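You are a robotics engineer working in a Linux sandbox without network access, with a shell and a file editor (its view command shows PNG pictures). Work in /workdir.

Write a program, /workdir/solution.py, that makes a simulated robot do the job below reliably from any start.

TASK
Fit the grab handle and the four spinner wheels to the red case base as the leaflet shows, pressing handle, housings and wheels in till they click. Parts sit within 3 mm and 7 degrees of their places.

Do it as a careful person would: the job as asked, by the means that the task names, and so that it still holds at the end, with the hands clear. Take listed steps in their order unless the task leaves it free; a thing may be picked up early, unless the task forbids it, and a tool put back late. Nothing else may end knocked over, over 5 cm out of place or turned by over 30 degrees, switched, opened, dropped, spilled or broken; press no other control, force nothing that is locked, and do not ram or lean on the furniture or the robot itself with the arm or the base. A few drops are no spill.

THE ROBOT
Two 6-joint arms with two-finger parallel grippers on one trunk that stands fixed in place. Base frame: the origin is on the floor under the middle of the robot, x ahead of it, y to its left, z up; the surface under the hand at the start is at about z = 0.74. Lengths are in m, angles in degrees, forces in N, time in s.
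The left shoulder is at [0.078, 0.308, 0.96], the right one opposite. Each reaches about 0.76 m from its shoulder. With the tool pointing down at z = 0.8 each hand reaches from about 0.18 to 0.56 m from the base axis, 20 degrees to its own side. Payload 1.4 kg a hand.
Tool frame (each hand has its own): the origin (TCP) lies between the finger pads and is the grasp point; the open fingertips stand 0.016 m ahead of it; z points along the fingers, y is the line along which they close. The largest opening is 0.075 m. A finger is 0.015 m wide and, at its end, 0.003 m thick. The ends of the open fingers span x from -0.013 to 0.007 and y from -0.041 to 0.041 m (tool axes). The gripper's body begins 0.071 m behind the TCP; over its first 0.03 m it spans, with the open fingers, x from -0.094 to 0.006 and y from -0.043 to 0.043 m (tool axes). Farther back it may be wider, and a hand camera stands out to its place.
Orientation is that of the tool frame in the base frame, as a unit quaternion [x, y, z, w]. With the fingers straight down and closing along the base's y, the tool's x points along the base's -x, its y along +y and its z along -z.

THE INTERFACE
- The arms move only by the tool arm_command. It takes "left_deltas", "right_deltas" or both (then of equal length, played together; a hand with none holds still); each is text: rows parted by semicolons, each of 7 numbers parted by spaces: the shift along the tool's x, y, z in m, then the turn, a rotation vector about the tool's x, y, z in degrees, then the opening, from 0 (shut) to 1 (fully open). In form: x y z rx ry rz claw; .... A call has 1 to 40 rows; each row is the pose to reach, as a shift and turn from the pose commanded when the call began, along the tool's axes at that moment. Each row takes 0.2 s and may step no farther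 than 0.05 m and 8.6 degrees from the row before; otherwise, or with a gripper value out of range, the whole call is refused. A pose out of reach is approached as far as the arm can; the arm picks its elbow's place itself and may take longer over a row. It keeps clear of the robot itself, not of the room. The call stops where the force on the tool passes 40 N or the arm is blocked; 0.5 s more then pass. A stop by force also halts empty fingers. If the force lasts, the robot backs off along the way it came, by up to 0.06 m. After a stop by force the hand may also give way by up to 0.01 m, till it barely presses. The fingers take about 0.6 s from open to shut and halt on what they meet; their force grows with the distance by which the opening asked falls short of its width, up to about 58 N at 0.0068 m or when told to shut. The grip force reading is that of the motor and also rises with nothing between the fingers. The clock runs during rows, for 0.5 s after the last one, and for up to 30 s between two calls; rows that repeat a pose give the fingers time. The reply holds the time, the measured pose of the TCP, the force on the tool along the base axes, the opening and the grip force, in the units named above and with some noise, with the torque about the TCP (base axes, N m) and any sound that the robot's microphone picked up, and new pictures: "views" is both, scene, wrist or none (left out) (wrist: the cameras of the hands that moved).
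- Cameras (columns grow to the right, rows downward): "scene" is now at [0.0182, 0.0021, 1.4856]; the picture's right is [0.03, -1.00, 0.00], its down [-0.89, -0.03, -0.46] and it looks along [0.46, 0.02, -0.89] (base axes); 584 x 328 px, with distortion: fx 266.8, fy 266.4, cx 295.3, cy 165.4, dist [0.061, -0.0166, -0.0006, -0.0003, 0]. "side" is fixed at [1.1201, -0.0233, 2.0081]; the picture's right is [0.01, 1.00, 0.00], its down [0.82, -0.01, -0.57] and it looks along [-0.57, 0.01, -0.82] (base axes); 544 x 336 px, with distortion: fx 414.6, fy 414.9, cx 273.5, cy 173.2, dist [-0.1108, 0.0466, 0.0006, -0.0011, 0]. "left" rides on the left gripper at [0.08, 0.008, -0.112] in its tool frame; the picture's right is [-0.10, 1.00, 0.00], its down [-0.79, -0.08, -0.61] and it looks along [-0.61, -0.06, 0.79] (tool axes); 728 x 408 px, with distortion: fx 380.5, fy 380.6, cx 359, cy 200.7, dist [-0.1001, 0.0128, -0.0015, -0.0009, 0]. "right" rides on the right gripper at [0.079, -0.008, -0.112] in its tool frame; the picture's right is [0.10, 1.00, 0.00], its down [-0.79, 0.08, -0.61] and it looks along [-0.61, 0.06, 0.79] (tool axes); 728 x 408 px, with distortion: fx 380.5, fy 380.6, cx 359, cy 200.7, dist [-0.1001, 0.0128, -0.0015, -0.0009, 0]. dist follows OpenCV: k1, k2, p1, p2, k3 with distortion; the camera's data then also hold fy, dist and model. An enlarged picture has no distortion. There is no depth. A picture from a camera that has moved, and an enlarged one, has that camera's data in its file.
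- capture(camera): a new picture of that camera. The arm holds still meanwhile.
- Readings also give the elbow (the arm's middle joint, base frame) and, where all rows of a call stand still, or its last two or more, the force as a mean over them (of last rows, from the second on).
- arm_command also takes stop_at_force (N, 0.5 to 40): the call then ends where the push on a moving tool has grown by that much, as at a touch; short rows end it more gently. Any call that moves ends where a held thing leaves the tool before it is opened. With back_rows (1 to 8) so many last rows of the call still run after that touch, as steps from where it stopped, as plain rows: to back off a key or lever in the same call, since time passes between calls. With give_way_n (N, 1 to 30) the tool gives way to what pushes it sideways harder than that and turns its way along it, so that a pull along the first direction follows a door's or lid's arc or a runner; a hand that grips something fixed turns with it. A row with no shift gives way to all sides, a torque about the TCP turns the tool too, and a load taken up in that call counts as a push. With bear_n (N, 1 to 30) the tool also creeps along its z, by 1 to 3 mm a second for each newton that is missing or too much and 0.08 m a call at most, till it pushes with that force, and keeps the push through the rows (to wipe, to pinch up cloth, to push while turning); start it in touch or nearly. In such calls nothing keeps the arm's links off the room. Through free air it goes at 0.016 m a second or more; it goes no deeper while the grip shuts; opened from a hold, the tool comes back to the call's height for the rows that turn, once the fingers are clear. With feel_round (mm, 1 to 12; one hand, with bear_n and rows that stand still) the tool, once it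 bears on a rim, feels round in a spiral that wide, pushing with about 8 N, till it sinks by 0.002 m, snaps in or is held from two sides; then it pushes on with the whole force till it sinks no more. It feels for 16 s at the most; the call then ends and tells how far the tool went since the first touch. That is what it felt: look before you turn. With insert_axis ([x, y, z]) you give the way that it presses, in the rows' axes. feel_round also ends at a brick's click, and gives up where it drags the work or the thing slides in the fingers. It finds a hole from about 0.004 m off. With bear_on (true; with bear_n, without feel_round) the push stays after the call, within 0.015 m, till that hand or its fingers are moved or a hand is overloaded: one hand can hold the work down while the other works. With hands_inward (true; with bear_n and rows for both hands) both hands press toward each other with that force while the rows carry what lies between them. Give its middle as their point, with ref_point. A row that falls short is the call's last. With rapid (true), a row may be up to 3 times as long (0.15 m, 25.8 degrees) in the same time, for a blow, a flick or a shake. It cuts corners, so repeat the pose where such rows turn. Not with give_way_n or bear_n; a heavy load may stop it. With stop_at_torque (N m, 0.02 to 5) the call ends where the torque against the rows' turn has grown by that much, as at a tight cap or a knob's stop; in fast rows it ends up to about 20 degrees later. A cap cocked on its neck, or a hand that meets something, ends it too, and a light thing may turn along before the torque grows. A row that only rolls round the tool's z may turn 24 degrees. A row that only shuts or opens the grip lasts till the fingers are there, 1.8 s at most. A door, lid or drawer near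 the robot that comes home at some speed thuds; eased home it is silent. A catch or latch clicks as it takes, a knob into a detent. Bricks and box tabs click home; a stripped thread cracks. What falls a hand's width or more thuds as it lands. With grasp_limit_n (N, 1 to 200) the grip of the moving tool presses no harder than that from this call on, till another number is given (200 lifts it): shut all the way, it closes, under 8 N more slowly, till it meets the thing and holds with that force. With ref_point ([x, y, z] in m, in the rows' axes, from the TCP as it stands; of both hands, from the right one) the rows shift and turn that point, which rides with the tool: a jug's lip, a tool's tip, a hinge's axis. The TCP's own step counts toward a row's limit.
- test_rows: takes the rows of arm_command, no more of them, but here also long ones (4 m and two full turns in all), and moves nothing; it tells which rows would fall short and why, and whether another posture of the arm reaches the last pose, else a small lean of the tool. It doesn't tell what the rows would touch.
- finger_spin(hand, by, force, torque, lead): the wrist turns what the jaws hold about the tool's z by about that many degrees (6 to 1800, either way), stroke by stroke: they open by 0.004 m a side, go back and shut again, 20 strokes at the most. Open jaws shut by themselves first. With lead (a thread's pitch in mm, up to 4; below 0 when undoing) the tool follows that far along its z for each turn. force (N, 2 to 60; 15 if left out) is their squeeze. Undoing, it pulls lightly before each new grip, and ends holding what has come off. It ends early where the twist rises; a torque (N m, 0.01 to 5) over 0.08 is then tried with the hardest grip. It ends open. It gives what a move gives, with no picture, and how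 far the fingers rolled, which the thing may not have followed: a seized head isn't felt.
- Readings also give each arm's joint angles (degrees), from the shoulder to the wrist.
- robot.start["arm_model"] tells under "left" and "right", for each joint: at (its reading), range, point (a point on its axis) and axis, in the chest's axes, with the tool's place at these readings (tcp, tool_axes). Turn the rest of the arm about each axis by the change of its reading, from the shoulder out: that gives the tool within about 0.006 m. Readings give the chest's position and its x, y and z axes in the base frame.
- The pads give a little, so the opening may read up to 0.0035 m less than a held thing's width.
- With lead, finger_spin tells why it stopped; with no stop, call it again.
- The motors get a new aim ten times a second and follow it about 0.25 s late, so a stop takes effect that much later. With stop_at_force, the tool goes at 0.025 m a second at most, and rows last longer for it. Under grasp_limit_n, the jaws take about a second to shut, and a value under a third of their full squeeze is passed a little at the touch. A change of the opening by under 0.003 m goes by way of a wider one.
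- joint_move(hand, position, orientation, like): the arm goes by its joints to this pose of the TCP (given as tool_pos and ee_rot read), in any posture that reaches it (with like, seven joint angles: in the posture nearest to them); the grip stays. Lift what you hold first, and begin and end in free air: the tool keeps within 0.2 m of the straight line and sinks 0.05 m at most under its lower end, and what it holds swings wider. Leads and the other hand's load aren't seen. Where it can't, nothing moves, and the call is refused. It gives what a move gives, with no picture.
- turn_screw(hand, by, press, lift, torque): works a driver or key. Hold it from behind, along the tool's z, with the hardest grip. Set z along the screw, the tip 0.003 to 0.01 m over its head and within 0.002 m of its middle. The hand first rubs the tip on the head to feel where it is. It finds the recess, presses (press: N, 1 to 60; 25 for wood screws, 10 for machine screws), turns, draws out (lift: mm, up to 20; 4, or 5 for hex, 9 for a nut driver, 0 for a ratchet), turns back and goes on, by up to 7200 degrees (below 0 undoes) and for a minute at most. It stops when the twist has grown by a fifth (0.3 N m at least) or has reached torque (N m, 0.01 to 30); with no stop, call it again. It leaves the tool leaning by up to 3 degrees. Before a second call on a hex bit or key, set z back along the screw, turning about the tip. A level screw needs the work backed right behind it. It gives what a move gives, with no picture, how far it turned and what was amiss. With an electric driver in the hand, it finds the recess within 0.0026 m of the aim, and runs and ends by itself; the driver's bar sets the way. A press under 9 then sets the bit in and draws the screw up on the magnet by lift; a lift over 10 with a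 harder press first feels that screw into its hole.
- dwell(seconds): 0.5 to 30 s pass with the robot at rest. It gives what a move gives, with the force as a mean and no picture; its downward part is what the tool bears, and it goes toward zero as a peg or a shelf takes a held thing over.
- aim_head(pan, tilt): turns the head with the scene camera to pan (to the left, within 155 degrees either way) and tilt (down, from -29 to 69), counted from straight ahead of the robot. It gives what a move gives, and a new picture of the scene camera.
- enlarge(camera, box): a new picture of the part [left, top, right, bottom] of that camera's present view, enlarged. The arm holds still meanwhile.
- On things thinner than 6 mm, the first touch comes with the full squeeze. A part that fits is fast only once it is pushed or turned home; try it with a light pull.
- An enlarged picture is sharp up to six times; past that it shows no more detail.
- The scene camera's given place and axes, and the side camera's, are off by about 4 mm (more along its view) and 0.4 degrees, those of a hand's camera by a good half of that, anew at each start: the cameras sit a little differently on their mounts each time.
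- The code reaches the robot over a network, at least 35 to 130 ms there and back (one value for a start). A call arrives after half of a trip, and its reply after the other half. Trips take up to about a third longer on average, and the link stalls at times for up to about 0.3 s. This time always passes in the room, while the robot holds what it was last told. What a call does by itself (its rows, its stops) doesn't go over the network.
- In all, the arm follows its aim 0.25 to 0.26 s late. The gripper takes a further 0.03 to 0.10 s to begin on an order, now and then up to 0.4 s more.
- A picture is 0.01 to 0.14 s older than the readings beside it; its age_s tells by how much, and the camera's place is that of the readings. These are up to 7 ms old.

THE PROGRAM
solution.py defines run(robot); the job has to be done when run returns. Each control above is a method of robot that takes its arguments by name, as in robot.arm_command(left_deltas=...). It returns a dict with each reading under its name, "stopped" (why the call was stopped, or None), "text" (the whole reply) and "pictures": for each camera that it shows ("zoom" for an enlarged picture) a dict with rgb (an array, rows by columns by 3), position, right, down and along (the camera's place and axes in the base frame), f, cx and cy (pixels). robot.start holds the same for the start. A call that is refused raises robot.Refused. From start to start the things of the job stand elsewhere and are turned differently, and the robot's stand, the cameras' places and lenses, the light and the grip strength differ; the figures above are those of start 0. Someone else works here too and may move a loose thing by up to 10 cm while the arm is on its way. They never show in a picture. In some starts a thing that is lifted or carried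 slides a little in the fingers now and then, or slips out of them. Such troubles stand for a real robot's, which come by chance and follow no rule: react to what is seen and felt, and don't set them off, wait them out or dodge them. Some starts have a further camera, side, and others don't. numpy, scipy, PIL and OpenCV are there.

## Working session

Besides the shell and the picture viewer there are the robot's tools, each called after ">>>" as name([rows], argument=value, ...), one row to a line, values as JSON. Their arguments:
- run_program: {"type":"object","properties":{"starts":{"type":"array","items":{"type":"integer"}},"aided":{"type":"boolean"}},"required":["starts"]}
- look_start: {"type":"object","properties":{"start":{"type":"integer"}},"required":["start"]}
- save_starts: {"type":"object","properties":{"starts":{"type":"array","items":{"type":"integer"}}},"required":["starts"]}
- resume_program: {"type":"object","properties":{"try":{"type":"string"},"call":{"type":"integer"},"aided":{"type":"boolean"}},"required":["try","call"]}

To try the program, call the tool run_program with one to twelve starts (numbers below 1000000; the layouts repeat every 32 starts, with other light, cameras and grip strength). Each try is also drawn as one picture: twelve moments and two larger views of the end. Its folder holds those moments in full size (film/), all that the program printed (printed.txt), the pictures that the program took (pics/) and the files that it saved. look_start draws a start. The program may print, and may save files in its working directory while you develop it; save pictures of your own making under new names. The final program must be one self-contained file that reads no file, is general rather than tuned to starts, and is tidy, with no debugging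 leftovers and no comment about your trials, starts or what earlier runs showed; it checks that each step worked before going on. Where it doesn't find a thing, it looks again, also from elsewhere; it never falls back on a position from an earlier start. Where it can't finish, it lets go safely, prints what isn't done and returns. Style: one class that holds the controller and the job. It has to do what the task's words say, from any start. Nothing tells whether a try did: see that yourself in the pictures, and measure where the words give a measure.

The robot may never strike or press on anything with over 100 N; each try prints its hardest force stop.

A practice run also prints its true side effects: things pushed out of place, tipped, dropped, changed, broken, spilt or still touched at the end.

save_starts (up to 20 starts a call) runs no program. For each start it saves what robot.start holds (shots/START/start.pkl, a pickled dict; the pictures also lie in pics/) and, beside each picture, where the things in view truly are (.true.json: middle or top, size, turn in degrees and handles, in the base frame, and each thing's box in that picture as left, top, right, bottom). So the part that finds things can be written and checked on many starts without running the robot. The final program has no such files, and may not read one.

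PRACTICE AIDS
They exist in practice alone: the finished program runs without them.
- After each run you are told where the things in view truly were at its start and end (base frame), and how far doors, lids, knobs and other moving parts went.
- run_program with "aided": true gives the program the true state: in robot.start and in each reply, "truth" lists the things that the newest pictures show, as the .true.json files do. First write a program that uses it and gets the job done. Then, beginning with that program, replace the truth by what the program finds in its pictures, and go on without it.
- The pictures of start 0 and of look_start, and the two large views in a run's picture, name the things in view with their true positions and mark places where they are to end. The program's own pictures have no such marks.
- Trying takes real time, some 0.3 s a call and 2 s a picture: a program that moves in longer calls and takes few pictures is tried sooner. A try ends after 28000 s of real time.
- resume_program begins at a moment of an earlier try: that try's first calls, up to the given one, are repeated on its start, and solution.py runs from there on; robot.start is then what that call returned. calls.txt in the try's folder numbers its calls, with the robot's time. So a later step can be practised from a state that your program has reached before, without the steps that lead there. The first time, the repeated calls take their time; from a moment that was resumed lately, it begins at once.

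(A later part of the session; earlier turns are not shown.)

```bash
cd /workdir; cat src/d_edges.py src/e_finding.py
```

```text
# ---------------------------------------------------------------- fitting shapes to edges

def make_view(picture):
    rgb = np.asarray(picture['rgb'])
    K = np.array([[picture['f'], 0, picture['cx']], [0, picture.get('fy', picture['f']), picture['cy']], [0, 0, 1.0]])
    if 'dist' in picture:
        rgb = cv2.undistort(rgb, K, np.asarray(picture['dist'], float))
    U, _, V = np.linalg.svd(np.array([picture['right'], picture['down'], picture['along']]).T)
    r, g, b = cv2.split(cv2.GaussianBlur(rgb.astype(np.float32), (0, 0), 0.6))
    tone = cv2.merge([0.35 * r + 0.5 * g + 0.15 * b, 0.7 * (r - g), 0.5 * (b - g)])
    return Record(rgb=rgb, K=K, size=np.array(rgb.shape[1::-1]), pose=pose(U @ V, picture['position']), tone=tone,
                  colours=None, screens=[])


def project(view, points):
    return points[..., :2] / np.maximum(points[..., 2:], 0.01) * view.K[[0, 1], [0, 1]] + view.K[:2, 2]


def sight(view, pixels):
    flat = (np.asarray(pixels, float) - view.K[:2, 2]) / view.K[[0, 1], [0, 1]]
    return np.concatenate([flat, np.ones(flat.shape[:-1] + (1,))], axis=-1)


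def hidden(points, faces):
    """Which points lie behind a face, all in a camera's axes."""
    normal = unit(np.cross(faces[:, 1] - faces[:, 0], faces[:, 2] - faces[:, 0]))
    offset = np.sum(normal * faces[:, 0], axis=1)
    front = offset < -1e-6
    faces, points = faces[front], points.astype(np.float32)
    behind = points @ normal[front].T.astype(np.float32) < (offset[front] - 0.2 * MM).astype(np.float32)
    for i in range(3):
        behind &= points @ np.cross(faces[:, i], faces[:, i - 1]).T.astype(np.float32) >= 0
    return behind.any(axis=1)


def edge_samples(view, shape, T, screens=(), spacing=5.0, most=1200):
    """Spots on the edges that show with the shape at T (camera's axes) behind the screens' faces."""
    e = shape.edges
    A, B = apply(T, e[:, :3]), apply(T, e[:, 3:6])
    back = -unit(A + B)
    left, right = (np.sum(e[:, k:k + 3] * (back @ T[:3, :3]), axis=1) > 0 for k in (6, 9))
    sharp = (np.sum(e[:, 6:9] * e[:, 9:12], axis=1) < 0.9) | (e[:, 12] != e[:, 13])
    outline = (left != right) & (e[:, 14] == 0)
    use = np.flatnonzero((outline | left & right & sharp) & (np.maximum(A[:, 2], B[:, 2]) > 0.03))
    depth = np.maximum(np.minimum(A[use, 2], B[use, 2]), 0.08)
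    length = norm(np.cross(B[use] - A[use], back[use]), axis=1) * view.K[0, 0] / depth
    at = np.arange(spacing / 2, length.sum() - 1e-6, spacing)
    ends = np.cumsum(length)
    k = np.searchsorted(ends, at)
    edge, share = use[k], 1 - (ends[k] - at) / length[k]
    P = A[edge] + share[:, None] * (B - A)[edge]
    pixels = project(view, P)
    keep = np.flatnonzero((P[:, 2] > 0.03) & np.all((pixels > 3) & (pixels < view.size - 4), axis=1))
    keep = keep[np.linspace(0, len(keep) - 1, min(len(keep), most)).astype(int)]
    keep = keep[~hidden(P[keep], np.vstack([apply(T, shape.faces), *screens]))]
    colours = np.c_[np.where(left, e[:, 12], ANY), np.where(right, e[:, 13], ANY)].astype(int)
    return Record(edge=edge[keep], share=share[keep], colours=colours[edge[keep]])


def edge_lines(view, shape, T, samples):
    """Where the samples show, the normals there (toward the edge's right), and their shift for a twist."""
    A, B = shape.edges[samples.edge, :3], shape.edges[samples.edge, 3:6]
    X = A + samples.share[:, None] * (B - A)
    P = apply(T, X)
    pixels = project(view, P)
    along = unit(project(view, P + 0.1 * MM * unit(B - A) @ T[:3, :3].T) - pixels)
    normal = np.c_[-along[:, 1], along[:, 0]]
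    slope = np.c_[normal, -np.sum(normal * P[:, :2], axis=1) / P[:, 2]] * view.K[0, 0] / P[:, 2:] @ T[:3, :3]
    return pixels, normal, np.c_[slope, np.cross(X, slope)]


def edge_evidence(view, pixels, normal, colours, reach):
    """For each sample and each step along its normal: how clearly a fitting edge shows, and just where."""
    steps = np.arange(-reach - 3, reach + 4, dtype=np.float32)
    tangent = np.c_[-normal[:, 1], normal[:, 0]]
    grid = (pixels[:, None] + steps[None, :, None] * normal[:, None]).astype(np.float32)
    strips = [cv2.remap(view.tone, grid + np.float32(t * tangent[:, None]), None, cv2.INTER_LINEAR,
                        borderMode=cv2.BORDER_REPLICATE) for t in (-2, 0, 2)]
    tone = sum(strips) / 3
    level = 25 + (tone[:, :-6, 0] + tone[:, 6:, 0]) / 2
    rise = norm(tone[:, 2:] - tone[:, :-2], axis=2)
    skew = norm(strips[2] - strips[0], axis=2)[:, 3:-3] / 2
    a, b, c = rise[:, 1:-3], rise[:, 2:-2], rise[:, 3:-1]
    clear = np.maximum((b - 0.8 * skew - 0.5 * np.minimum(rise[:, :-4], rise[:, 4:])) / level - 0.008, 0)
    strength = ((b > a) & (b >= c)) * clear / (clear + 0.04)
    if view.colours is not None:
        spot = np.clip(np.rint(grid).astype(int), 0, view.size - 1)
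        for side, span in enumerate((spot[:, :-6], spot[:, 6:])):
            strength *= 0.25 + 0.75 * view.colours[span[..., 1], span[..., 0], colours[:, side, None]]
    place = steps[3:-3] + np.clip(0.5 * (a - c) / np.minimum(a - 2 * b + c, -1e-6), -0.5, 0.5)
    return strength.astype(np.float32), place.astype(np.float32)


def settle_on_edges(J, strength, place, twists, mean, prior, blurs):
    """Draws each trial twist onto the edges; gives the best one, its information and its support."""
    n, width = strength.shape
    reach, rows = width // 2, np.arange(n)
    JJ = (J[:, :, None] * J[:, None, :]).reshape(n, 36)
    for blur in blurs:
        mass = gaussian_filter1d(strength, blur, axis=1, mode='constant')
        aim = gaussian_filter1d(strength * place, blur, axis=1, mode='constant') / np.maximum(mass, 1e-9)
        trust = mass / (mass + 0.1 / blur)
        for _ in range(4):
            at = np.clip(np.rint(twists @ J.T).astype(int) + reach, 0, width - 1)
            weight = trust[rows, at] * (min(1.0, 60 / n) / (0.5 * blur) ** 2)
            H = (weight @ JJ).reshape(-1, 6, 6)
            twists = np.linalg.solve(H + prior, ((weight * aim[rows, at]) @ J + prior @ mean)[..., None])[..., 0]
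        at = np.clip(np.rint(twists @ J.T).astype(int) + reach, 0, width - 1)
        miss = (twists @ J.T - aim[rows, at]) / blur
        support = (trust[rows, at] * np.exp(-0.5 * np.minimum(miss ** 2, 9))).mean(axis=1)
        score = 150 * support - 0.5 * np.sum((twists - mean) @ prior * (twists - mean), axis=1)
        order = np.argsort(-score)[:max(8, len(twists) // 2)]
        twists, H, support = twists[order], H[order], support[order]
    return twists[0], H[0], support[0]


def fit_shape(view, shape, guess, cover, screens=(), passes=3):
    """The shape's pose in the camera's axes, from a guess and that guess's covariance."""
    chance = np.random.default_rng(0)
    prior, root = inv(cover), np.linalg.cholesky(cover)
    T = guess
    for k in range(passes):
        samples = edge_samples(view, shape, T, screens)
        if len(samples.edge) < 12:
            return Record(pose=guess, information=np.zeros((6, 6)), support=0.0, count=0)
        pixels, normal, J = edge_lines(view, shape, T, samples)
        scatter = max(np.sqrt(np.mean(np.sum((J @ root) ** 2, axis=1))), 1e-3)
        wide = min(scatter, 30.0 if k == 0 else 4.0 if k < passes - 1 else 1.5)
        twists = chance.normal(size=(int(12 + 12 * wide), 6)) @ root.T * (wide / scatter)
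        twists[0] = 0
        blurs = [b for b in (7.0, 4.0, 2.2) if b < 0.8 * wide] + [1.3, 0.9]
        strength, place = edge_evidence(view, pixels, normal, samples.colours, int(3 * wide + 5))
        twist, H, support = settle_on_edges(J, strength, place, twists, twist_to(T, guess), prior, blurs)
        T = nudge(T, twist)
    return Record(pose=T, information=H, support=support, count=len(pixels))
# ---------------------------------------------------------------- finding things in a picture

MOUNTING_PLATE = loft([oblong(z, 300, 850, 0, 5) for z in (820, 880)], DARK)


def joined(tiles, field, f=850.0):
    """One picture of a field of view (left, top, right, bottom, over the focal length) from pictures of its parts."""
    centre, size = -f * field[:2], np.int32(f * (field[2:] - field[:2]))
    total, weight = np.zeros((size[1], size[0], 3), np.float32), np.zeros((size[1], size[0]), np.float32)
    for tile in tiles:
        rgb, k = np.float32(tile['rgb']), f / tile['f']
        M = np.c_[k * np.eye(2), centre - k * np.array([tile['cx'], tile['cy']])]
        fade = cv2.distanceTransform(np.pad(np.ones(np.subtract(rgb.shape[:2], 2), np.uint8), 1), cv2.DIST_L1, 3)
        rgb, fade = cv2.warpAffine(rgb, M, size), cv2.warpAffine(fade, M, size)
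        both = (fade > 1) & (weight > 1)
        gain = np.median(total[both, 1] / weight[both] / (rgb[both, 1] + 1e-3)) if both.any() else 1.0
        total += gain * rgb * fade[..., None]
        weight += fade
    rgb = np.uint8(np.clip(total / np.maximum(weight, 1e-3)[..., None] + 0.5, 0, 255))
    return {**tiles[0], 'rgb': rgb, 'f': f, 'fy': f, 'cx': centre[0], 'cy': centre[1]}


def colour_shares(rgb):
    """How well each pixel matches each colour, judged against the green of the table around it."""
    r, g, b = cv2.split(np.log(cv2.GaussianBlur(rgb.astype(np.float32), (0, 0), 0.7) + 8))
    redness, blueness = r - g, b - g
    lit = g > np.percentile(g[::4, ::4], 90) - 0.6
    table = lit & (redness < np.percentile(redness[lit][::7], 8) + 0.05)
    redness -= np.median(redness[table][::7])
    blueness -= np.median(blueness[table][::7])
    usual = np.median(g[table][::7])
    near = cv2.GaussianBlur(cv2.resize(np.float32(np.dstack([table * (g - usual), table])), None, fx=0.1, fy=0.1,
                                       interpolation=cv2.INTER_AREA), (0, 0), 4)
    light = g - usual - cv2.resize(near[..., 0] / (near[..., 1] + 0.02), g.shape[::-1])
    warm, yellow = ramp(redness, 0.35, 0.55), ramp(blueness, -0.05, -0.25)
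    dark = ramp(light, -0.55, -0.8) * (1 - warm)
    grey = ramp(redness, 0.04, 0.085) * (1 - warm - dark)
    cream = grey * ramp(blueness, 0.03, -0.02)
    steel = grey - cream + 0.7 * dark * ramp(light, -1.4, -1.1) * ramp(redness, 0.04, 0.1)
    return cv2.merge([dark, steel, warm * (1 - yellow), warm * yellow, cream, 1 - warm - dark - grey, np.ones_like(g)])


def opened(mask, size):
    return cv2.morphologyEx(np.uint8(mask), cv2.MORPH_OPEN, cv2.getStructuringElement(cv2.MORPH_ELLIPSE, (size, size))) > 0


def widened(mask, size):
    return cv2.dilate(np.uint8(mask), np.ones((size, size), np.uint8)) > 0


def pixels_of(view, points):
    return project(view, apply(inv(view.pose), points))


def ground(view, pixels, z):
    """Where the sight through pixels meets a level."""
    ray = sight(view, pixels) @ view.pose[:3, :3].T
    return view.pose[:3, 3] + ray * (z - view.pose[2, 3]) / np.minimum(ray[..., 2:], -0.05)


def filled(outlines, size, corner=(0, 0)):
    """A mask of the convex hulls of some sets of pixels."""
    mask = np.zeros(size[::-1], np.uint8)
    for pixels in outlines:
        cv2.fillConvexPoly(mask, cv2.convexHull(np.int32(np.rint(np.clip(pixels - corner, -9e3, 9e3) * 16))), 1, shift=4)
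    return mask > 0


def silhouette(view, shape, T=np.eye(4)):
    return filled([project(view, apply(inv(view.pose) @ T, hull)) for hull in shape.hulls], view.size)


def blobs(mask, least):
    """The pixels of each patch of at least that area, the largest first."""
    _, labels, stats, _ = cv2.connectedComponentsWithStats(np.uint8(mask))
    for k in np.argsort(-stats[1:, 4]) + 1:
        x, y, w, h, area = stats[k]
        if area >= least:
            yield np.argwhere(labels[y:y + h, x:x + w] == k)[:, ::-1] + (x, y)


def prepare_search(view, foreground):
    """Adds what a search needs to a view: its colours, the table's extent, and what hides things from it.

    In view.taken are the pixels that can't be a thing yet to be found, in view.veiled those that may hide one.
    """
    view.colours = colour_shares(view.rgb)
    view.shown = view.colours[..., GREEN] > 0.5
    patches = [p for p in blobs(opened(view.shown, 7), 3000) if abs(ground(view, p.mean(axis=0), TABLE_Z)[1]) < 0.65]
    view.table = filled([np.vstack(patches)[::3]] if patches else [], view.size)
    view.taken = widened(foreground | silhouette(view, MOUNTING_PLATE), 9)
    view.veiled = view.taken.copy()
    view.screens = [*view.screens, apply(inv(view.pose), MOUNTING_PLATE.faces)]


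def account_for(view, kind, T):
    """Marks a thing as known in a view."""
    mask = widened(silhouette(view, kind.shape, T), 5)
    if kind in STANDS:
        view.taken |= mask & (view.colours[..., CREAM] > 0.5)
    else:
        view.taken |= mask & (view.colours[..., RED] > 0.5) if kind is BASE else mask
        view.veiled |= mask
    if kind is BASE or kind is LEAFLET:
        view.screens = [*view.screens, apply(inv(view.pose) @ T, kind.shape.faces)]
    view.shown |= mask


def own_colour(colours, kind):
    return np.minimum(colours[..., kind.colours].sum(axis=-1), 1)


def likely_poses(view, kind, merit, blob, level):
    """The rest poses on a level whose silhouettes gather the most merit about a patch, with their scores."""
    height = level + apply(kind.rests[0, 0], kind.middle)[2]
    spot = ground(view, blob.mean(axis=0), height)
    rests = shifted(kind.rests.reshape(-1, 4, 4), (*spot[:2], level))
    outlines = [project(view, apply(inv(view.pose) @ rests, hull)) for hull in kind.shape.hulls]
    corners = np.hstack(outlines).reshape(-1, 2)
    low, high = np.int32(corners.min(axis=0) - 4), np.int32(corners.max(axis=0) + 5)
    play = np.int32(np.ptp(blob, axis=0) / 2 + (high - low) / 6)
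    k = 1 / np.ceil((high - low).max() / 110)
    shrink = partial(cv2.resize, dsize=None, fx=k, fy=k, interpolation=cv2.INTER_AREA)
    area, found = shrink(cv2.warpAffine(merit, np.c_[np.eye(2), play - low] * 1.0, high - low + 2 * play)), []
    for i, T in enumerate(rests):
        inside = filled([outline[i] for outline in outlines], high - low, low)
        stamp = shrink(np.float32(1.5 * inside - 0.5 * widened(inside, 7)))
        _, score, _, place = cv2.minMaxLoc(cv2.matchTemplate(area, stamp, cv2.TM_CCORR))
        shift = ground(view, blob.mean(axis=0) + np.divide(place, k) - play, height) - spot
        found.append(Record(kind=kind, score=score / k ** 2, pose=shifted(T, shift)))
    crowd = min(len(blob) / inside.sum(), 2.0)
    return sorted(found, key=lambda guess: -guess.score)[:int(len(kind.rests) * max(2, 2.5 * crowd ** 2))]


def resting_spread(kind, T):
    if kind in PARTS:
        return level_spread(T, 3 * MM, 3 * MM, 5 * DEG, 6 * DEG)
    return level_spread(T, 9 * MM, 2 * MM, 0.5 * DEG, 4 * DEG)


def examine(view, kind, T, cover=None):
    """Fits a thing near a pose. Its quality, from 0 to 1, tells how well edges and colour bear it out."""
    found = fit_shape(view, kind.shape, inv(view.pose) @ T, resting_spread(kind, T) if cover is None else cover, view.screens)
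    T = view.pose @ found.pose
    inside = silhouette(view, kind.shape, T)
    own, veiled = own_colour(view.colours[inside], kind) * ~view.taken[inside], view.veiled[inside]
    match = own.sum() / max(np.where(veiled, own, 1).sum(), 0.4 * len(own), 1)
    return Record(kind=kind, pose=T, quality=found.support * ramp(match, 0.2, 0.72), match=match,
                  in_sight=np.mean(~veiled) if len(own) else 0.0)


def set_down(view, kind, T, level):
    """The pose that looks the same from a view and touches the level."""
    ray = apply(T, kind.middle) - view.pose[:3, 3]
    return shifted(T, ray * (level - apply(T, np.vstack(kind.shape.hulls))[:, 2].min()) / ray[2])


def search(view, wanted, level_at, least=0.25):
    """Finds things on the table in a view; wanted holds one entry for each, all of much the same colour."""
    wanted, found, region = list(wanted), [], view.table.copy()
    scale = view.K[0, 0] / norm(ground(view, view.size / 2, TABLE_Z) - view.pose[:3, 3])
    while wanted:
        kinds = {kind.name: kind for kind in wanted}.values()
        own = np.max([own_colour(view.colours, kind) for kind in kinds], axis=0) * ~view.taken
        merit, fits = np.float32(own - (1 - own) * np.where(view.veiled, 0.1, 1)), []
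        for blob in blobs(opened((own > 0.75) & region, 5), 0.03 * (min(kind.size for kind in kinds) * scale) ** 2):
            level = level_at(view, blob.mean(axis=0))
            guesses = [guess for kind in kinds for guess in likely_poses(view, kind, merit, blob, level)]
            bar = 0.75 * max(guess.score for guess in guesses)
            trials = [examine(view, guess.kind, guess.pose) for guess in guesses if guess.score >= bar]
            best = max(trials, key=lambda fit: fit.quality, default=Record(quality=0))
            if best.quality > least:
                best.pose = set_down(view, best.kind, best.pose, level)
                fits.append(best)
            else:
                region[blob[:, 1], blob[:, 0]] = False
        count = len(found)
        for fit in sorted(fits, key=lambda fit: -fit.quality):
            if fit.kind in wanted and view.taken[silhouette(view, fit.kind.shape, fit.pose)].mean() < 0.65:
                wanted.remove(fit.kind)
                found.append(fit)
                account_for(view, fit.kind, fit.pose)
        if len(found) == count:
            break
    return found
```

```bash
cd /workdir; cat src/f_planning.py src/g_control.py
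```

```text
# ---------------------------------------------------------------- room for the hand

CELL = 2.5 * MM
MAP_CORNER, MAP_CELLS = np.array([0.1, -0.75]), np.array([330, 600])
MAP_PLACES = np.dstack([MAP_CORNER + CELL * (np.indices(MAP_CELLS).transpose(1, 2, 0) + 0.5), np.full(MAP_CELLS, TABLE_Z)])
LEVELS = np.r_[np.arange(0, 56), np.arange(56, 160, 5)]
BACK_OFF, HOVER = 0.025, 0.05


def hand_points(side):
    """Rows of place, radius and the way that the point goes with the opening; for the fingers and for the body."""
    depths, back, front, thick = np.transpose(FINGER)
    rungs = np.r_[16, 12, np.arange(6.6, -50, -7)]
    rim = [(np.interp(z, depths, edge), z) for edge in (back, front) for z in rungs] + [(1.5, 16)]
    fingers = [(x, way * (1 + share * (np.interp(z, depths, thick) + LEAST_PLAY / MM - 1)), z, 0, way)
               for (x, z), share, way in product(rim, (0, 0.5, 1), (1, -1))]
    across = np.linspace(-94, 8, 7)
    rail = [(x, y, z, 0, 0) for x, y, z in product(across, np.linspace(-43, 43, 6), (-71, -101))
            if z == -71 or abs(y) == 43 or x in (-94, 8)]
    slides = [(x + 3, way * y, -58, 0, way) for x, y, way in product(across, (4, 30), (1, -1))]
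    camera = [(x, side * y, z, 0, 0) for x, y, z in product((74, 89, 104), (-6, 22), (-138, -122, -106))]
    round_parts = [(x, 8 * side, -128, 10, 0) for x in (10, 30, 50)] + [(-44, 0, z, 31, 0) for z in (-110, -135)]
    return [np.array(rows) * (MM, MM, MM, MM, 1) for rows in (fingers, rail + slides + camera + round_parts)]


HAND_POINTS = {hand: hand_points(side) for hand, side in SIDE.items()}


def hand_spheres(hand, q, widths):
    """Where the fingers' points are, where the spheres of hand and forearm are, and their radii."""
    T, places, axes = arm_chain(hand, q)
    fingers, body = (apply(T, rows[:, :3]) + (widths / 2 * T[:, :3, 1].T).T[:, None] * rows[:, 4:] for rows in HAND_POINTS[hand])
    arm = np.stack([places[4], places[4] + 0.072 * axes[4], *np.linspace(places[3], places[2], 5)], axis=1)
    return fingers, np.hstack([body, arm]), np.r_[HAND_POINTS[hand][1][:, 3], 0.042, 0.04, [0.048] * 5]


def cells_of(points):
    return tuple(np.moveaxis(np.clip(((points[..., :2] - MAP_CORNER) / CELL).astype(int), 0, MAP_CELLS - 1), -1, 0))


def relief(heights, things):
    """A map of heights over the table with these things added."""
    heights = heights.copy()
    for item in things:
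        points = apply(item.pose, item.kind.points)
        np.maximum.at(heights, cells_of(points), points[:, 2] - TABLE_Z)
    return cv2.morphologyEx(heights, cv2.MORPH_CLOSE, np.ones((3, 3), np.uint8))


def distance_field(heights):
    """For each level over each cell, the distance to the nearest thing that stands on the table."""
    field = np.empty((len(LEVELS), *MAP_CELLS), np.float32)
    across, up = np.full(MAP_CELLS, 999, np.float32), np.zeros(MAP_CELLS, np.float32)
    for k, (level, step) in enumerate(zip(LEVELS, np.diff(LEVELS, prepend=0))):
        flat = np.minimum(cv2.distanceTransform(np.uint8(heights <= (level + 0.1) * CELL), cv2.DIST_L2, 3), 999)
        up += step
        slant = cv2.magnitude(across, up)
        nearer = flat <= slant
        np.copyto(across, flat, where=nearer)
        np.copyto(up, 0, where=nearer)
        field[k] = np.minimum(flat, slant) * CELL
    return field


def clearance(field, points):
    level = np.searchsorted(LEVELS, np.maximum(points[..., 2] - TABLE_Z, 0) / CELL, 'right') - 1
    return field[(level, *cells_of(points))]


def hand_room(field, hand, q, widths):
    """The fingers' clearances, their height over the table, and the least clearance of all else."""
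    fingers, spheres, radii = hand_spheres(hand, q, widths)
    body = np.minimum(clearance(field, spheres), spheres[..., 2] - TABLE_Z) - radii
    return clearance(field, fingers), fingers[..., 2].min(axis=1) - TABLE_Z, body.min(axis=1)


def stance_risks(field, hand, poses, widths):
    """How risky it is to bring the tool to each pose and away again; infinite where it can't be done."""
    risks = np.full(len(poses), np.inf)
    tilt = np.arccos(np.clip(-poses[:, 2, 2], -1, 1))
    upright = np.flatnonzero((tilt < 80 * DEG) & (poses[:, 1, 3] * SIDE[hand] > -0.27))
    for use in np.array_split(upright, len(upright) // 4000 + 1):
        back = backed(poses[use], BACK_OFF)
        q = joints_for(hand, np.array([poses[use], back, raised(back, HOVER)]))
        room = np.minimum(joint_room(q), 85 * DEG - np.abs(np.nan_to_num(q[..., 4]))).min(axis=0)
        keep = room > 7 * DEG
        use, room, q = use[keep], room[keep], q[:, keep]
        fingers, height, body = hand_room(field, hand, q[0], widths[use])
        fingers_back, _, body_back = hand_room(field, hand, q[1], widths[use])
        fingers, body = np.minimum(fingers, fingers_back), np.minimum(body, body_back)
        touching = np.sum(fingers == 0, axis=1)
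        risk = (5 * ramp(fingers.min(axis=1), 8 * MM, 0) ** 2 + 1.5 * touching + 3 * ramp(height, 4 * MM, 0) ** 2
                + 8 * ramp(body, 16 * MM, 0) ** 2 + 3 * ramp(room, 20 * DEG, 4 * DEG) ** 2 + (tilt[use] / (45 * DEG)) ** 2)
        risks[use] = np.where((touching < 9) & (height > -0.5 * MM) & (body > 2 * MM), risk, np.inf)
    return risks


def free_spots(field, table, count=12):
    """Places on the table, well apart, with room to set a part down."""
    x, y, _ = MAP_PLACES.T.swapaxes(1, 2)
    edge = cv2.distanceTransform(np.uint8(table), cv2.DIST_L2, 3) * CELL
    room = np.minimum(field[0], edge) * ((x > 0.23) & (x < 0.6) & (np.abs(y) < 0.48))
    merit = np.where(room > 0.042, np.minimum(room, 0.075) - 0.04 * np.hypot(x - 0.36, y), 0)
    spots = []
    while len(spots) < count and merit.max() > 0:
        spot = MAP_PLACES[np.unravel_index(merit.argmax(), merit.shape)]
        merit[np.hypot(x - spot[0], y - spot[1]) < 0.1] = 0
        spots.append(spot)
    return np.reshape(spots, (-1, 3))


# ---------------------------------------------------------------- choosing grips and stations

RELAY_RISK = 3.0


def weigh(field, hands, stations, grips):
    """The risk for each pose of a part, each hand and each grip."""
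    poses, widths = (stations[:, None] @ grips.poses).reshape(-1, 4, 4), np.tile(grips.widths, len(stations))
    return np.stack([stance_risks(field, hand, poses, widths).reshape(len(stations), -1) for hand in hands], axis=1)


def by_sort(risks, grips):
    return np.minimum.reduceat(risks, np.flatnonzero(np.diff(grips.sorts, prepend=-1)), axis=-1)


def plan_ahead(field, grips, stations):
    """Fills in the risk that is still to come once a part rests at each station.

    Gives, for each hand and grip, the risk to come once the part is held that way.
    """
    risks = by_sort(weigh(field, SIDE, np.array([station.pose for station in stations]), grips), grips)
    final = np.array([station.final for station in stations])
    toll = np.array([station.toll for station in stations])
    onward = np.where(final, toll, np.inf)
    for _ in range(4):
        held = (risks + onward[:, None, None]).min(axis=0)
        onward = toll + np.where(final, 0, (risks + by_sort(grips.risks, grips) + held).min(axis=(1, 2)))
    for station, risk in zip(stations, onward):
        station.onward = risk
    return held[:, grips.sorts]


def table_stations(kind, spots):
    """Ways to set a part down between two grips."""
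    return [Record(pose=shifted(rest, spot), seat=None, final=False, toll=RELAY_RISK + 1.5 * min(k, 2))
            for k, rests in enumerate(kind.rests[:3]) for rest in rests[::2] for spot in spots]
# ---------------------------------------------------------------- the controller and the job

FULL_OPENING = 0.075
WRIST_BOX = [100, 0, 620, 292]
WRIST_CAMERA = {hand: pose(rz((90 + 5.62 * side) * DEG) @ rx(-37.74 * DEG), (0.08, 0.008 * side, -0.112))
                for hand, side in SIDE.items()}
PARKED = {hand: np.radians([45 * side, -35, 135, 40, 0, 0]) for hand, side in SIDE.items()}
FRICTION_LAG = np.radians([0.3, 0.7, 0.45, 0.45, 0.45, 0.45])
STICK_SLIP = np.radians([0.15, 0.2, 0.25, 0.13, 0.12, 0.1])

# The filter's state has rows of six: the base's twist, then for each arm its joints' offsets, gains and play,
# the twists of its root and its camera, and a drift of the tool that fades as the arm moves on.
ARM_ROWS = {'left': slice(1, 7), 'right': slice(7, 13)}
ARM_SCATTER = np.array([[2 * DEG] * 6, [0.012] * 6, np.radians([0.2, 0.03, 0.03, 0.03, 0.1, 0.1]),
                        [7 * MM] * 3 + [0.6 * DEG] * 3, [2 * MM, 2 * MM, 3.5 * MM] + [0.25 * DEG] * 3,
                        [0.8 * MM] * 3 + [0.2 * DEG] * 3])
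MID_JOINTS = np.radians([0, 25, 90, 55, 0, 0])
MID_TABLE = pose(p=(0.4, 0, 0.8))


class Assembler:
    def __init__(self, robot):
        self.robot = robot
        self.reading = robot.start
        self.heard = ''
        self.aim = {hand: self.joints(hand) for hand in SIDE}
        self.opening = {hand: FULL_OPENING for hand in SIDE}
        self.lag = {hand: np.array([-FRICTION_LAG, FRICTION_LAG]) for hand in SIDE}
        self.state = np.zeros((13, 6))
        self.cover = np.diag(np.vstack([np.zeros(6), ARM_SCATTER, ARM_SCATTER]).ravel() ** 2)
        self.last_look = dict(self.aim)
        self.base_origin = None

    # ------------------------------------------------------------ readings and the arms' true places

    def call(self, control, **arguments):
        reply = getattr(self.robot, control)(**arguments)
        if 'left_tool_pos' in reply:
            self.reading = reply
        return reply

    def joints(self, hand):
        """The joint readings, sharpened by the finer reading of the tool's place."""
        a, side = self.reading[hand + '_joint angles'], SIDE[hand]
        q = np.radians([-side * a[0], a[1], a[3], a[4], side * (a[5] - 90), -side * a[6]])
        place = tool_pose(hand, q)[:3, 3]
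        J = jacobian(hand, q, place)[:3]
        return q + J.T @ np.linalg.solve(J @ J.T + 0.002 * np.eye(3), self.reading[hand + '_tool_pos'] - place)

    def heading(self, hand):
        """Which way each joint went last, from -1 to 1."""
        return np.tanh((self.aim[hand] - self.joints(hand)) / (0.15 * DEG))

    def tool(self, hand, state=None):
        offset, gain, play, root, _, drift = (self.state if state is None else state)[ARM_ROWS[hand]]
        q = self.joints(hand)
        T = tool_pose(hand, q + offset + gain * (q - MID_JOINTS) - play * self.heading(hand))
        return nudge(nudge(MID_TABLE, root) @ inv(MID_TABLE) @ T, drift)

    def mount(self, hand, state=None):
        return nudge(WRIST_CAMERA[hand], (self.state if state is None else state)[ARM_ROWS[hand]][4])

    def camera(self, hand, state=None):
        return self.tool(hand, state) @ self.mount(hand, state)

    def base(self, state=None):
        return nudge(self.base_origin, (self.state if state is None else state)[0])

    def solve(self, hand, T):
        """The joint readings at which the tool truly stands at T, play aside, or None."""
        offset, gain, _, root, _, drift = self.state[ARM_ROWS[hand]]
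        q = joints_for(hand, MID_TABLE @ inv(nudge(MID_TABLE, root)) @ T @ inv(nudge(np.eye(4), drift)))
        return None if q is None else (q - offset + gain * MID_JOINTS) / (1 + gain)

    # ------------------------------------------------------------ moving

    def send(self, hand, aims, **options):
        """Commands a row of joint aims. Gives why it stopped short, or None."""
        aims = list(aims)
        while aims:
            start, rows = tool_pose(hand, self.aim[hand]), []
            for q in aims[:40]:
                twist = twist_to(start, tool_pose(hand, q))
                if np.linalg.norm(twist[3:]) > 150 * DEG:
                    break
                rows.append(np.r_[twist[:3], twist[3:] / DEG, self.opening[hand] / FULL_OPENING])
            text = ';'.join(' '.join('%.6f' % value for value in row) for row in rows)
            reply = self.call('arm_command', views='none', **{hand + '_deltas': text}, **options)
            self.aim[hand], aims = aims[len(rows) - 1], aims[len(rows):]
            if reply['stopped']:
                self.aim[hand] = self.joints(hand)
                return reply['stopped']
        return None

    def fix_aim(self, hand):
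        """Makes the commanded pose known again, by commanding the present one. Only in free air."""
        q = self.aim[hand] = self.joints(hand)
        T = tool_pose(hand, q)
        try:
            self.call('joint_move', hand=hand, position=T[:3, 3].tolist(), like=self.reading[hand + '_joint angles'],
                      orientation=Rotation.from_matrix(T[:3, :3]).as_quat().tolist())
        except self.robot.Refused:
            pass

    def lead(self, hand, way):
        """By how much a joint's aim has to lead its reading, play included, to end a move that way."""
        return np.where(way > 0, self.lag[hand][1], self.lag[hand][0]) + way * self.state[ARM_ROWS[hand]][2]

    def follow(self, hand, goals, **options):
        """Leads the joints through goals, making up for their friction; a joint with no way to go rests."""
        play = self.state[ARM_ROWS[hand]][2]
        first = at = self.joints(hand) - play * self.heading(hand)
        aim, aims, way = self.aim[hand], [], np.zeros(6)
        for goal in goals:
            goes = np.abs(goal - at) > 0.04 * DEG
            way = np.where(goes, np.sign(goal - at), way)
            aim, at = np.where(goes, goal + self.lead(hand, way), aim), np.where(goes, goal, at)
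            aims.append(aim)
        stop = self.send(hand, paced(hand, self.aim[hand], aims), **options)
        lag = self.aim[hand] - self.joints(hand)
        learnt = ((at - first) * way > 1.5 * DEG) & (np.abs(lag) < 3 * FRICTION_LAG) & (not stop)
        for side, sign in enumerate((-1, 1)):
            self.lag[hand][side] += 0.25 * (learnt & (way == sign)) * (lag - self.lag[hand][side])
        return stop

    def swing(self, hand, q, pace=0.04):
        return self.follow(hand, joint_line(hand, self.joints(hand), q, pace))

    def glide(self, hand, T, pace=0.015):
        goals = [self.solve(hand, step) for step in straight_line(self.tool(hand), T, pace)]
        return 'out of reach' if any(q is None for q in goals) else self.follow(hand, goals)

    def set_opening(self, hand, opening):
        self.opening[hand] = min(opening, FULL_OPENING)
        self.send(hand, [self.aim[hand]])

    def trim(self, hand, T, point, slack, tries=4):
        """Small steps of as few joints as will do, till a point of the tool is as near its goal as slack allows.

        slack is the covariance of the errors that may stay, in the robot's axes. Gives the error in those terms.
        """
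        weight = np.linalg.cholesky(np.linalg.inv(slack)).T
        for attempt in range(tries + 1):
            now, q = self.tool(hand), self.joints(hand)
            error = weight @ np.r_[apply(T, point) - apply(now, point), rotvec(T[:3, :3] @ now[:3, :3].T)]
            if np.linalg.norm(error) < 1 or attempt == tries:
                break
            J = weight @ jacobian(hand, q, apply(tool_pose(hand, q), point))
            steps = [use * (np.linalg.pinv(J * use) @ error) for use in product((0, 1), repeat=6)]
            step = min(steps, key=lambda s: np.sum((error - J @ s) ** 2) + np.sum((J * STICK_SLIP * (s != 0)) ** 2))
            if not step.any():
                break
            self.follow(hand, [q - self.state[ARM_ROWS[hand]][2] * self.heading(hand) + step])
        return np.linalg.norm(error)

    # ------------------------------------------------------------ seeing with a hand's camera

    def wrist_view(self, hand):
        view = make_view(self.call('enlarge', camera=hand, box=WRIST_BOX)['pictures']['zoom'])
        fingers = finger_shape(self.reading[hand + '_width'], pad=1.0)
        view.hand, view.screens = hand, [apply(inv(self.mount(hand)), fingers.faces)]
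        q = self.joints(hand)
        kept = np.exp(-np.linalg.norm(q - self.last_look[hand]) / (25 * DEG)) * 0.97
        self.last_look[hand] = q
        drift = np.arange(6) + 6 * (ARM_ROWS[hand].stop - 1)
        self.state.ravel()[drift] *= kept
        self.cover[drift] *= kept
        self.cover[:, drift] *= kept
        self.cover[drift, drift] += (1 - kept ** 2) * ARM_SCATTER[5] ** 2
        return view

    def forecast(self, predict):
        """A pose that depends on the filter's state, its derivative and its covariance."""
        T = predict(self.state)
        J = np.array([twist_to(T, predict(self.state + step.reshape(-1, 6))) for step in 1e-5 * np.eye(self.state.size)]).T
        return T, 1e5 * J, 1e10 * J @ self.cover @ J.T + spread(0.1 * MM, 0.03 * DEG)

    def learn(self, predict, found):
        """Updates the filter by a fit that had its forecast for a guess."""
        before = self.state
        for _ in range(3):
            T, J, cover = self.forecast(predict)
            gain = self.cover @ J.T @ np.linalg.inv(cover)
            self.state = before + (gain @ (twist_to(T, found.pose) + J @ (self.state - before).ravel())).reshape(-1, 6)
        self.cover = self.cover - gain @ (cover - np.linalg.inv(np.linalg.inv(cover) + found.information)) @ gain.T

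    def loosen_base(self, shift, angle):
        self.cover[:6, :6] += np.diag([shift, shift, 0, 0, 0, angle]) ** 2

    def see_fingers(self, view):
        def predict(state):
            return inv(self.mount(view.hand, state))
        guess, _, cover = self.forecast(predict)
        found = fit_shape(view, finger_shape(self.reading[view.hand + '_width']), guess, cover)
        if found.support > 0.5:
            self.learn(predict, found)
        return found

    def see_base(self, view, shape, screens=()):
        def predict(state):
            return inv(self.camera(view.hand, state)) @ self.base(state)
        guess, _, cover = self.forecast(predict)
        found = fit_shape(view, shape, guess, cover, [*view.screens, *screens], passes=4)
        if found.support > 0.45:
            self.learn(predict, found)
        return found
```

```bash
cd /workdir; cat dev/lib.py dev/p1.py dev/r1.py dev/d1.py
```

```text
"""dev: loads the source modules into one namespace, plus drawing and shape bundle helpers"""
import glob, pickle, json, time, sys, os
for _f in sorted(glob.glob('/workdir/src/[a-z]_*.py')):
    exec(compile(open(_f).read(), _f, 'exec'))
np.set_printoptions(precision=2, suppress=True, linewidth=160)
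CAM0 = {h: pose(np.array([[-0.098 * s, 0.9952, 0], [-0.787, -0.0775 * s, -0.612], [-0.6093, -0.06 * s, 0.7907]]).T, [0.08, 0.008 * s, -0.112]) for h, s in SIDE.items()}
def load(p): return pickle.load(open(p, 'rb'))
def readT(r, h): return pose(Rotation.from_quat(r[h + '_ee_rot']).as_matrix(), r[h + '_tool_pos'])
def canvas(view, scale=1, gamma=1.0):
    im = cv2.resize(cv2.cvtColor(view.rgb, cv2.COLOR_RGB2BGR), None, fx=scale, fy=scale, interpolation=cv2.INTER_CUBIC)
    return (255 * (im / 255.) ** gamma).astype(np.uint8)
def draw(view, shape, T, screens=(), im=None, scale=1, colour=(0, 255, 255), gamma=1.0):
    if im is None: im = canvas(view, scale, gamma)
    s = edge_samples(view, shape, T, screens, spacing=3.0 / scale, most=6000)
    if len(s.edge):
        for p in np.rint((edge_lines(view, shape, T, s)[0] + 0.5) * scale - 0.5).astype(int): im[p[1], p[0]] = colour
    return im
def grid(ims, cols, w=None):
    h0, w0 = ims[0].shape[:2]; w = w or w0; h = int(h0 * w / w0)
    ims = [cv2.resize(i, (w, h), interpolation=cv2.INTER_AREA) if i.shape[:2] != (h, w) else i for i in ims]
    while len(ims) % cols: ims.append(ims[0] * 0)
    return np.vstack([np.hstack(ims[i:i + cols]) for i in range(0, len(ims), cols)])
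def bundle(build, par, free, views, Ts, screens, iters=8, win=(4,3,2.5,2,1.5,1.2,1.2,1.2), refit=None, sig=1.0, anchor=None, verbose=True):
    """build(par, i) -> shape for view i. anchor = (poses, covariance) pins each view's pose."""
    par = dict(par); p0 = np.array([par[k] for k in free], float); m = len(free)
    for it in range(iters):
        A = np.eye(m) / sig ** 2; b = (p0 - np.array([par[k] for k in free])) / sig ** 2; keep = []; w_ = win[min(it, len(win) - 1)]; tot = []
        for i, v in enumerate(views):
            S = build(par, i); Sd = [build({**par, k: par[k] + 0.02}, i) for k in free]
            if refit is not None and it in (0, 2, 4): Ts[i] = fit_shape(v, S, Ts[i], refit, screens[i], passes=2).pose
            s = edge_samples(v, S, Ts[i], screens[i], spacing=3.0, most=2000)
            uv, nr, J = edge_lines(v, S, Ts[i], s)
            G = np.array([np.sum((edge_lines(v, x, Ts[i], s)[0] - uv) * nr, 1) / 0.02 for x in Sd]).T
            st, pl = edge_evidence(v, uv, nr, s.colours, 10)
            k = np.argmax(st * np.exp(-.5 * (pl / w_) ** 2), 1); r = pl[np.arange(len(k)), k]; w = st[np.arange(len(k)), k] * np.exp(-.5 * (r / w_) ** 2)
            tot.append(w.mean())
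            Pr = np.diag([1e4] * 3 + [1e2] * 3) if anchor is None else np.linalg.inv(anchor[1])
            Hpp = J.T @ (J * w[:, None]) + Pr; Hpg = J.T @ (G * w[:, None]); Hi = np.linalg.inv(Hpp); gp = J.T @ (w * r)
            if anchor is not None: gp = gp + Pr @ twist_to(Ts[i], anchor[0][i])
            A += G.T @ (G * w[:, None]) - Hpg.T @ Hi @ Hpg; b += G.T @ (w * r) - Hpg.T @ Hi @ gp; keep.append((Hi, gp, Hpg))
        d = np.linalg.solve(A, b)
        for k, x in zip(free, d): par[k] += x
        for i, (Hi, gp, Hpg) in enumerate(keep): Ts[i] = nudge(Ts[i], Hi @ (gp - Hpg @ d))
    if verbose:
        print('support', np.round(tot, 2)); print({k: round(float(par[k]), 2) for k in free}); print('sd', np.round(np.sqrt(np.diag(np.linalg.inv(A))), 2))
    return par
import sys; sys.path.insert(0,'/workdir/dev')
from r1 import *
KN={k.name:k for k in PARTS+STANDS}; KN['red case base']=BASE
def world(n):
    out=[]; rng=np.random.default_rng(n)
    for o in truth(n):
        k=KN[o['name']]; R=rz(o['yaw']*DEG)
        if k is FORK: R=R@rx(-o['tilt']*DEG) if o['tilt']<80 else R@aligning((rng.choice([-1,1])*np.sin(o['tilt']*DEG),0,-np.cos(o['tilt']*DEG)),-Z_AXIS)
        T=pose(R,np.array(o['centre'])-R@k.middle)
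        if k is FORK and o['tilt']>80: T=raised(T,.74+(.006 if o['centre'][2]>.757 else 0)-apply(T,k.points)[:,2].min())
        out.append(Record(kind=k,pose=T))
    B=[o for o in out if o.kind is BASE][0]
    far=max([o.pose[0,3]+.045 for o in out if o.kind in PARTS and abs(o.pose[1,3]-B.pose[1,3]-.03)<.23]+[B.pose[0,3]+.21])
    out.append(Record(kind=LEAFLET,pose=pose(p=(far,B.pose[1,3]+.03,.74))))
    return out,B
def sim(n,kinds):
    W,B=world(n); H0=np.zeros(MAP_CELLS,np.float32); x,y=MAP_PLACES[...,0],MAP_PLACES[...,1]
    H0[(x<.155)&(abs(y)<.425)]=.14; H0[y>B.pose[1,3]+.62]=.39; table=(x>B.pose[0,3]-.23)&(y<B.pose[1,3]+.62)&(y>B.pose[1,3]-.62)
    log=[]; worst=0; t0=time.time()
    for kind in PARTS:
        free=list(range(kind.count)); todo=[o for o in W if o.kind is kind]
        if kind not in kinds:
            for o,s in zip(todo,kind.seats): o.pose=B.pose@s
            continue
        for it in range(14):
            if not todo: break
            best=None
            for relay in (0,1):
              for o in todo:
                field=distance_field(relief(H0,[p for p in W if p is not o]))
                seats=[i for i in free if not any(getattr(p,'seat',None)==i for p in todo if p is not o)]
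                far=max((B.pose@kind.seats[i])[0,3] for i in seats)
                st=[Record(pose=B.pose@kind.seats[i]@pose(rz(a)),seat=i,final=a==0,toll=20*(far-(B.pose@kind.seats[i])[0,3])+(RELAY_RISK if a else 0)) for i in seats for a in (AROUND if kind is FORK else [0])]
                if relay: st+=table_stations(kind,free_spots(field,table))
                held=plan_ahead(field,kind.grips,st); first=weigh(field,SIDE,o.pose[None],kind.grips)[0]
                tot=first+kind.grips.risks+held; h,g=np.unravel_index(tot.argmin(),tot.shape)
                if best is None or tot[h,g]<best[0]: best=(tot[h,g],o,list(SIDE)[h],g,st,field,first[h,g])
              if best[0]<10: break
            r,o,h,g,st,field,f=best
            if not np.isfinite(r): log.append('%s STUCK %s'%(kind.name,[(np.round(o.pose[:2,3],2).tolist(),int(np.arccos(o.pose[2,2])/DEG)) for o in todo])); worst=99; break
            G=Record(poses=kind.symmetries@kind.grips.poses[g],widths=np.full(len(kind.symmetries),kind.grips.widths[g]))
            c=weigh(field,[h],np.array([s.pose for s in st]),G)[:,0]; tot=c+np.array([s.onward for s in st])[:,None]; i,j=np.unravel_index(tot.argmin(),tot.shape)
            tl=lambda T:np.arccos(-T[2,2])/DEG
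            log.append('%s%s%s w%d %.0f/%.0f t%.0f/%.0f%s'%(kind.name.split()[1][:2],'F' if kind is FORK and o.pose[2,2]<0 else '',h[0],kind.grips.widths[g]*1e3,f,c[i,j],tl(o.pose@kind.grips.poses[g]),tl(st[i].pose@G.poses[j]),'' if st[i].final else '>tab' if st[i].seat is None else '>hou'))
            o.pose=st[i].pose; o.seat=st[i].seat; worst=max(worst,f,c[i,j])
            if st[i].final: free.remove(o.seat); todo=[p for p in todo if p is not o]
    print(n,'worst %.1f'%worst,'%.0fs'%(time.time()-t0),'; '.join(log),flush=True)
if __name__=='__main__':
    for n in map(int,sys.argv[2:]): sim(n,[PARTS[int(c)] for c in sys.argv[1]])
from lib import *
def truth(n):
    seen=[]
    for f in glob.glob(f'/workdir/shots/{n}/pics/000_*.true.json'):
        t=json.load(open(f)); t=t if isinstance(t,list) else t.get('things',t)
        for o in t:
            if not any(o['name']==s['name'] and o['centre']==s['centre'] for s in seen): seen.append(o)
    return seen
import sys; sys.path.insert(0,'/workdir/dev')
from r1 import *
FIELD=np.array([-1,-.31,.9,.45])
def sv(n): return make_view(joined([load(f'/workdir/runs/006_start{n}/tile{i}{j}.pkl') for i in range(3) for j in range(2)],FIELD))
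ims=[]
for n in (1,2,5,6):
    t=time.time(); v=sv(n); t1=time.time(); prepare_search(v,np.zeros(v.size[::-1],bool)); t2=time.time()
    pal=np.array([(0,0,0),(255,120,0),(0,0,255),(0,150,255),(255,255,255),(0,160,0)],np.float32)
    cm=np.uint8(v.colours[...,:6]@pal); cm[~v.table]//=2
    F=[]; ts=[]
    for wanted in ([BASE],[LEAFLET],STANDS,[HANDLE]+[HOUSING]*4+[WHEEL]*4,[FORK]*4):
        t3=time.time(); F+=search(v,wanted,lambda v,b:TABLE_Z); ts.append(time.time()-t3)
    print(n,len(F),np.round(ts,2))
    im=canvas(v); tr=truth(n)
    for f in F:
        draw(v,f.kind.shape,inv(v.pose)@f.pose,im=im,colour=(255,0,255))
        c=apply(f.pose,f.kind.middle); o=min(tr,key=lambda o:norm(c-o['centre']))
        if f.kind is FORK or f.quality<.42: print('  %-15s q %.2f m %.2f'%(f.kind.name,f.quality,f.match),o['name'],(c-o['centre'])*1e3,'tilt %.0f/%d'%(np.arccos(f.pose[2,2])/DEG,o['tilt']),'yaw %.0f/%d'%(np.arctan2(f.pose[1,0],f.pose[0,0])/DEG,o['yaw']))
    cv2.imwrite(f'/tmp/o{n}.png',np.vstack([im,cm]))
```

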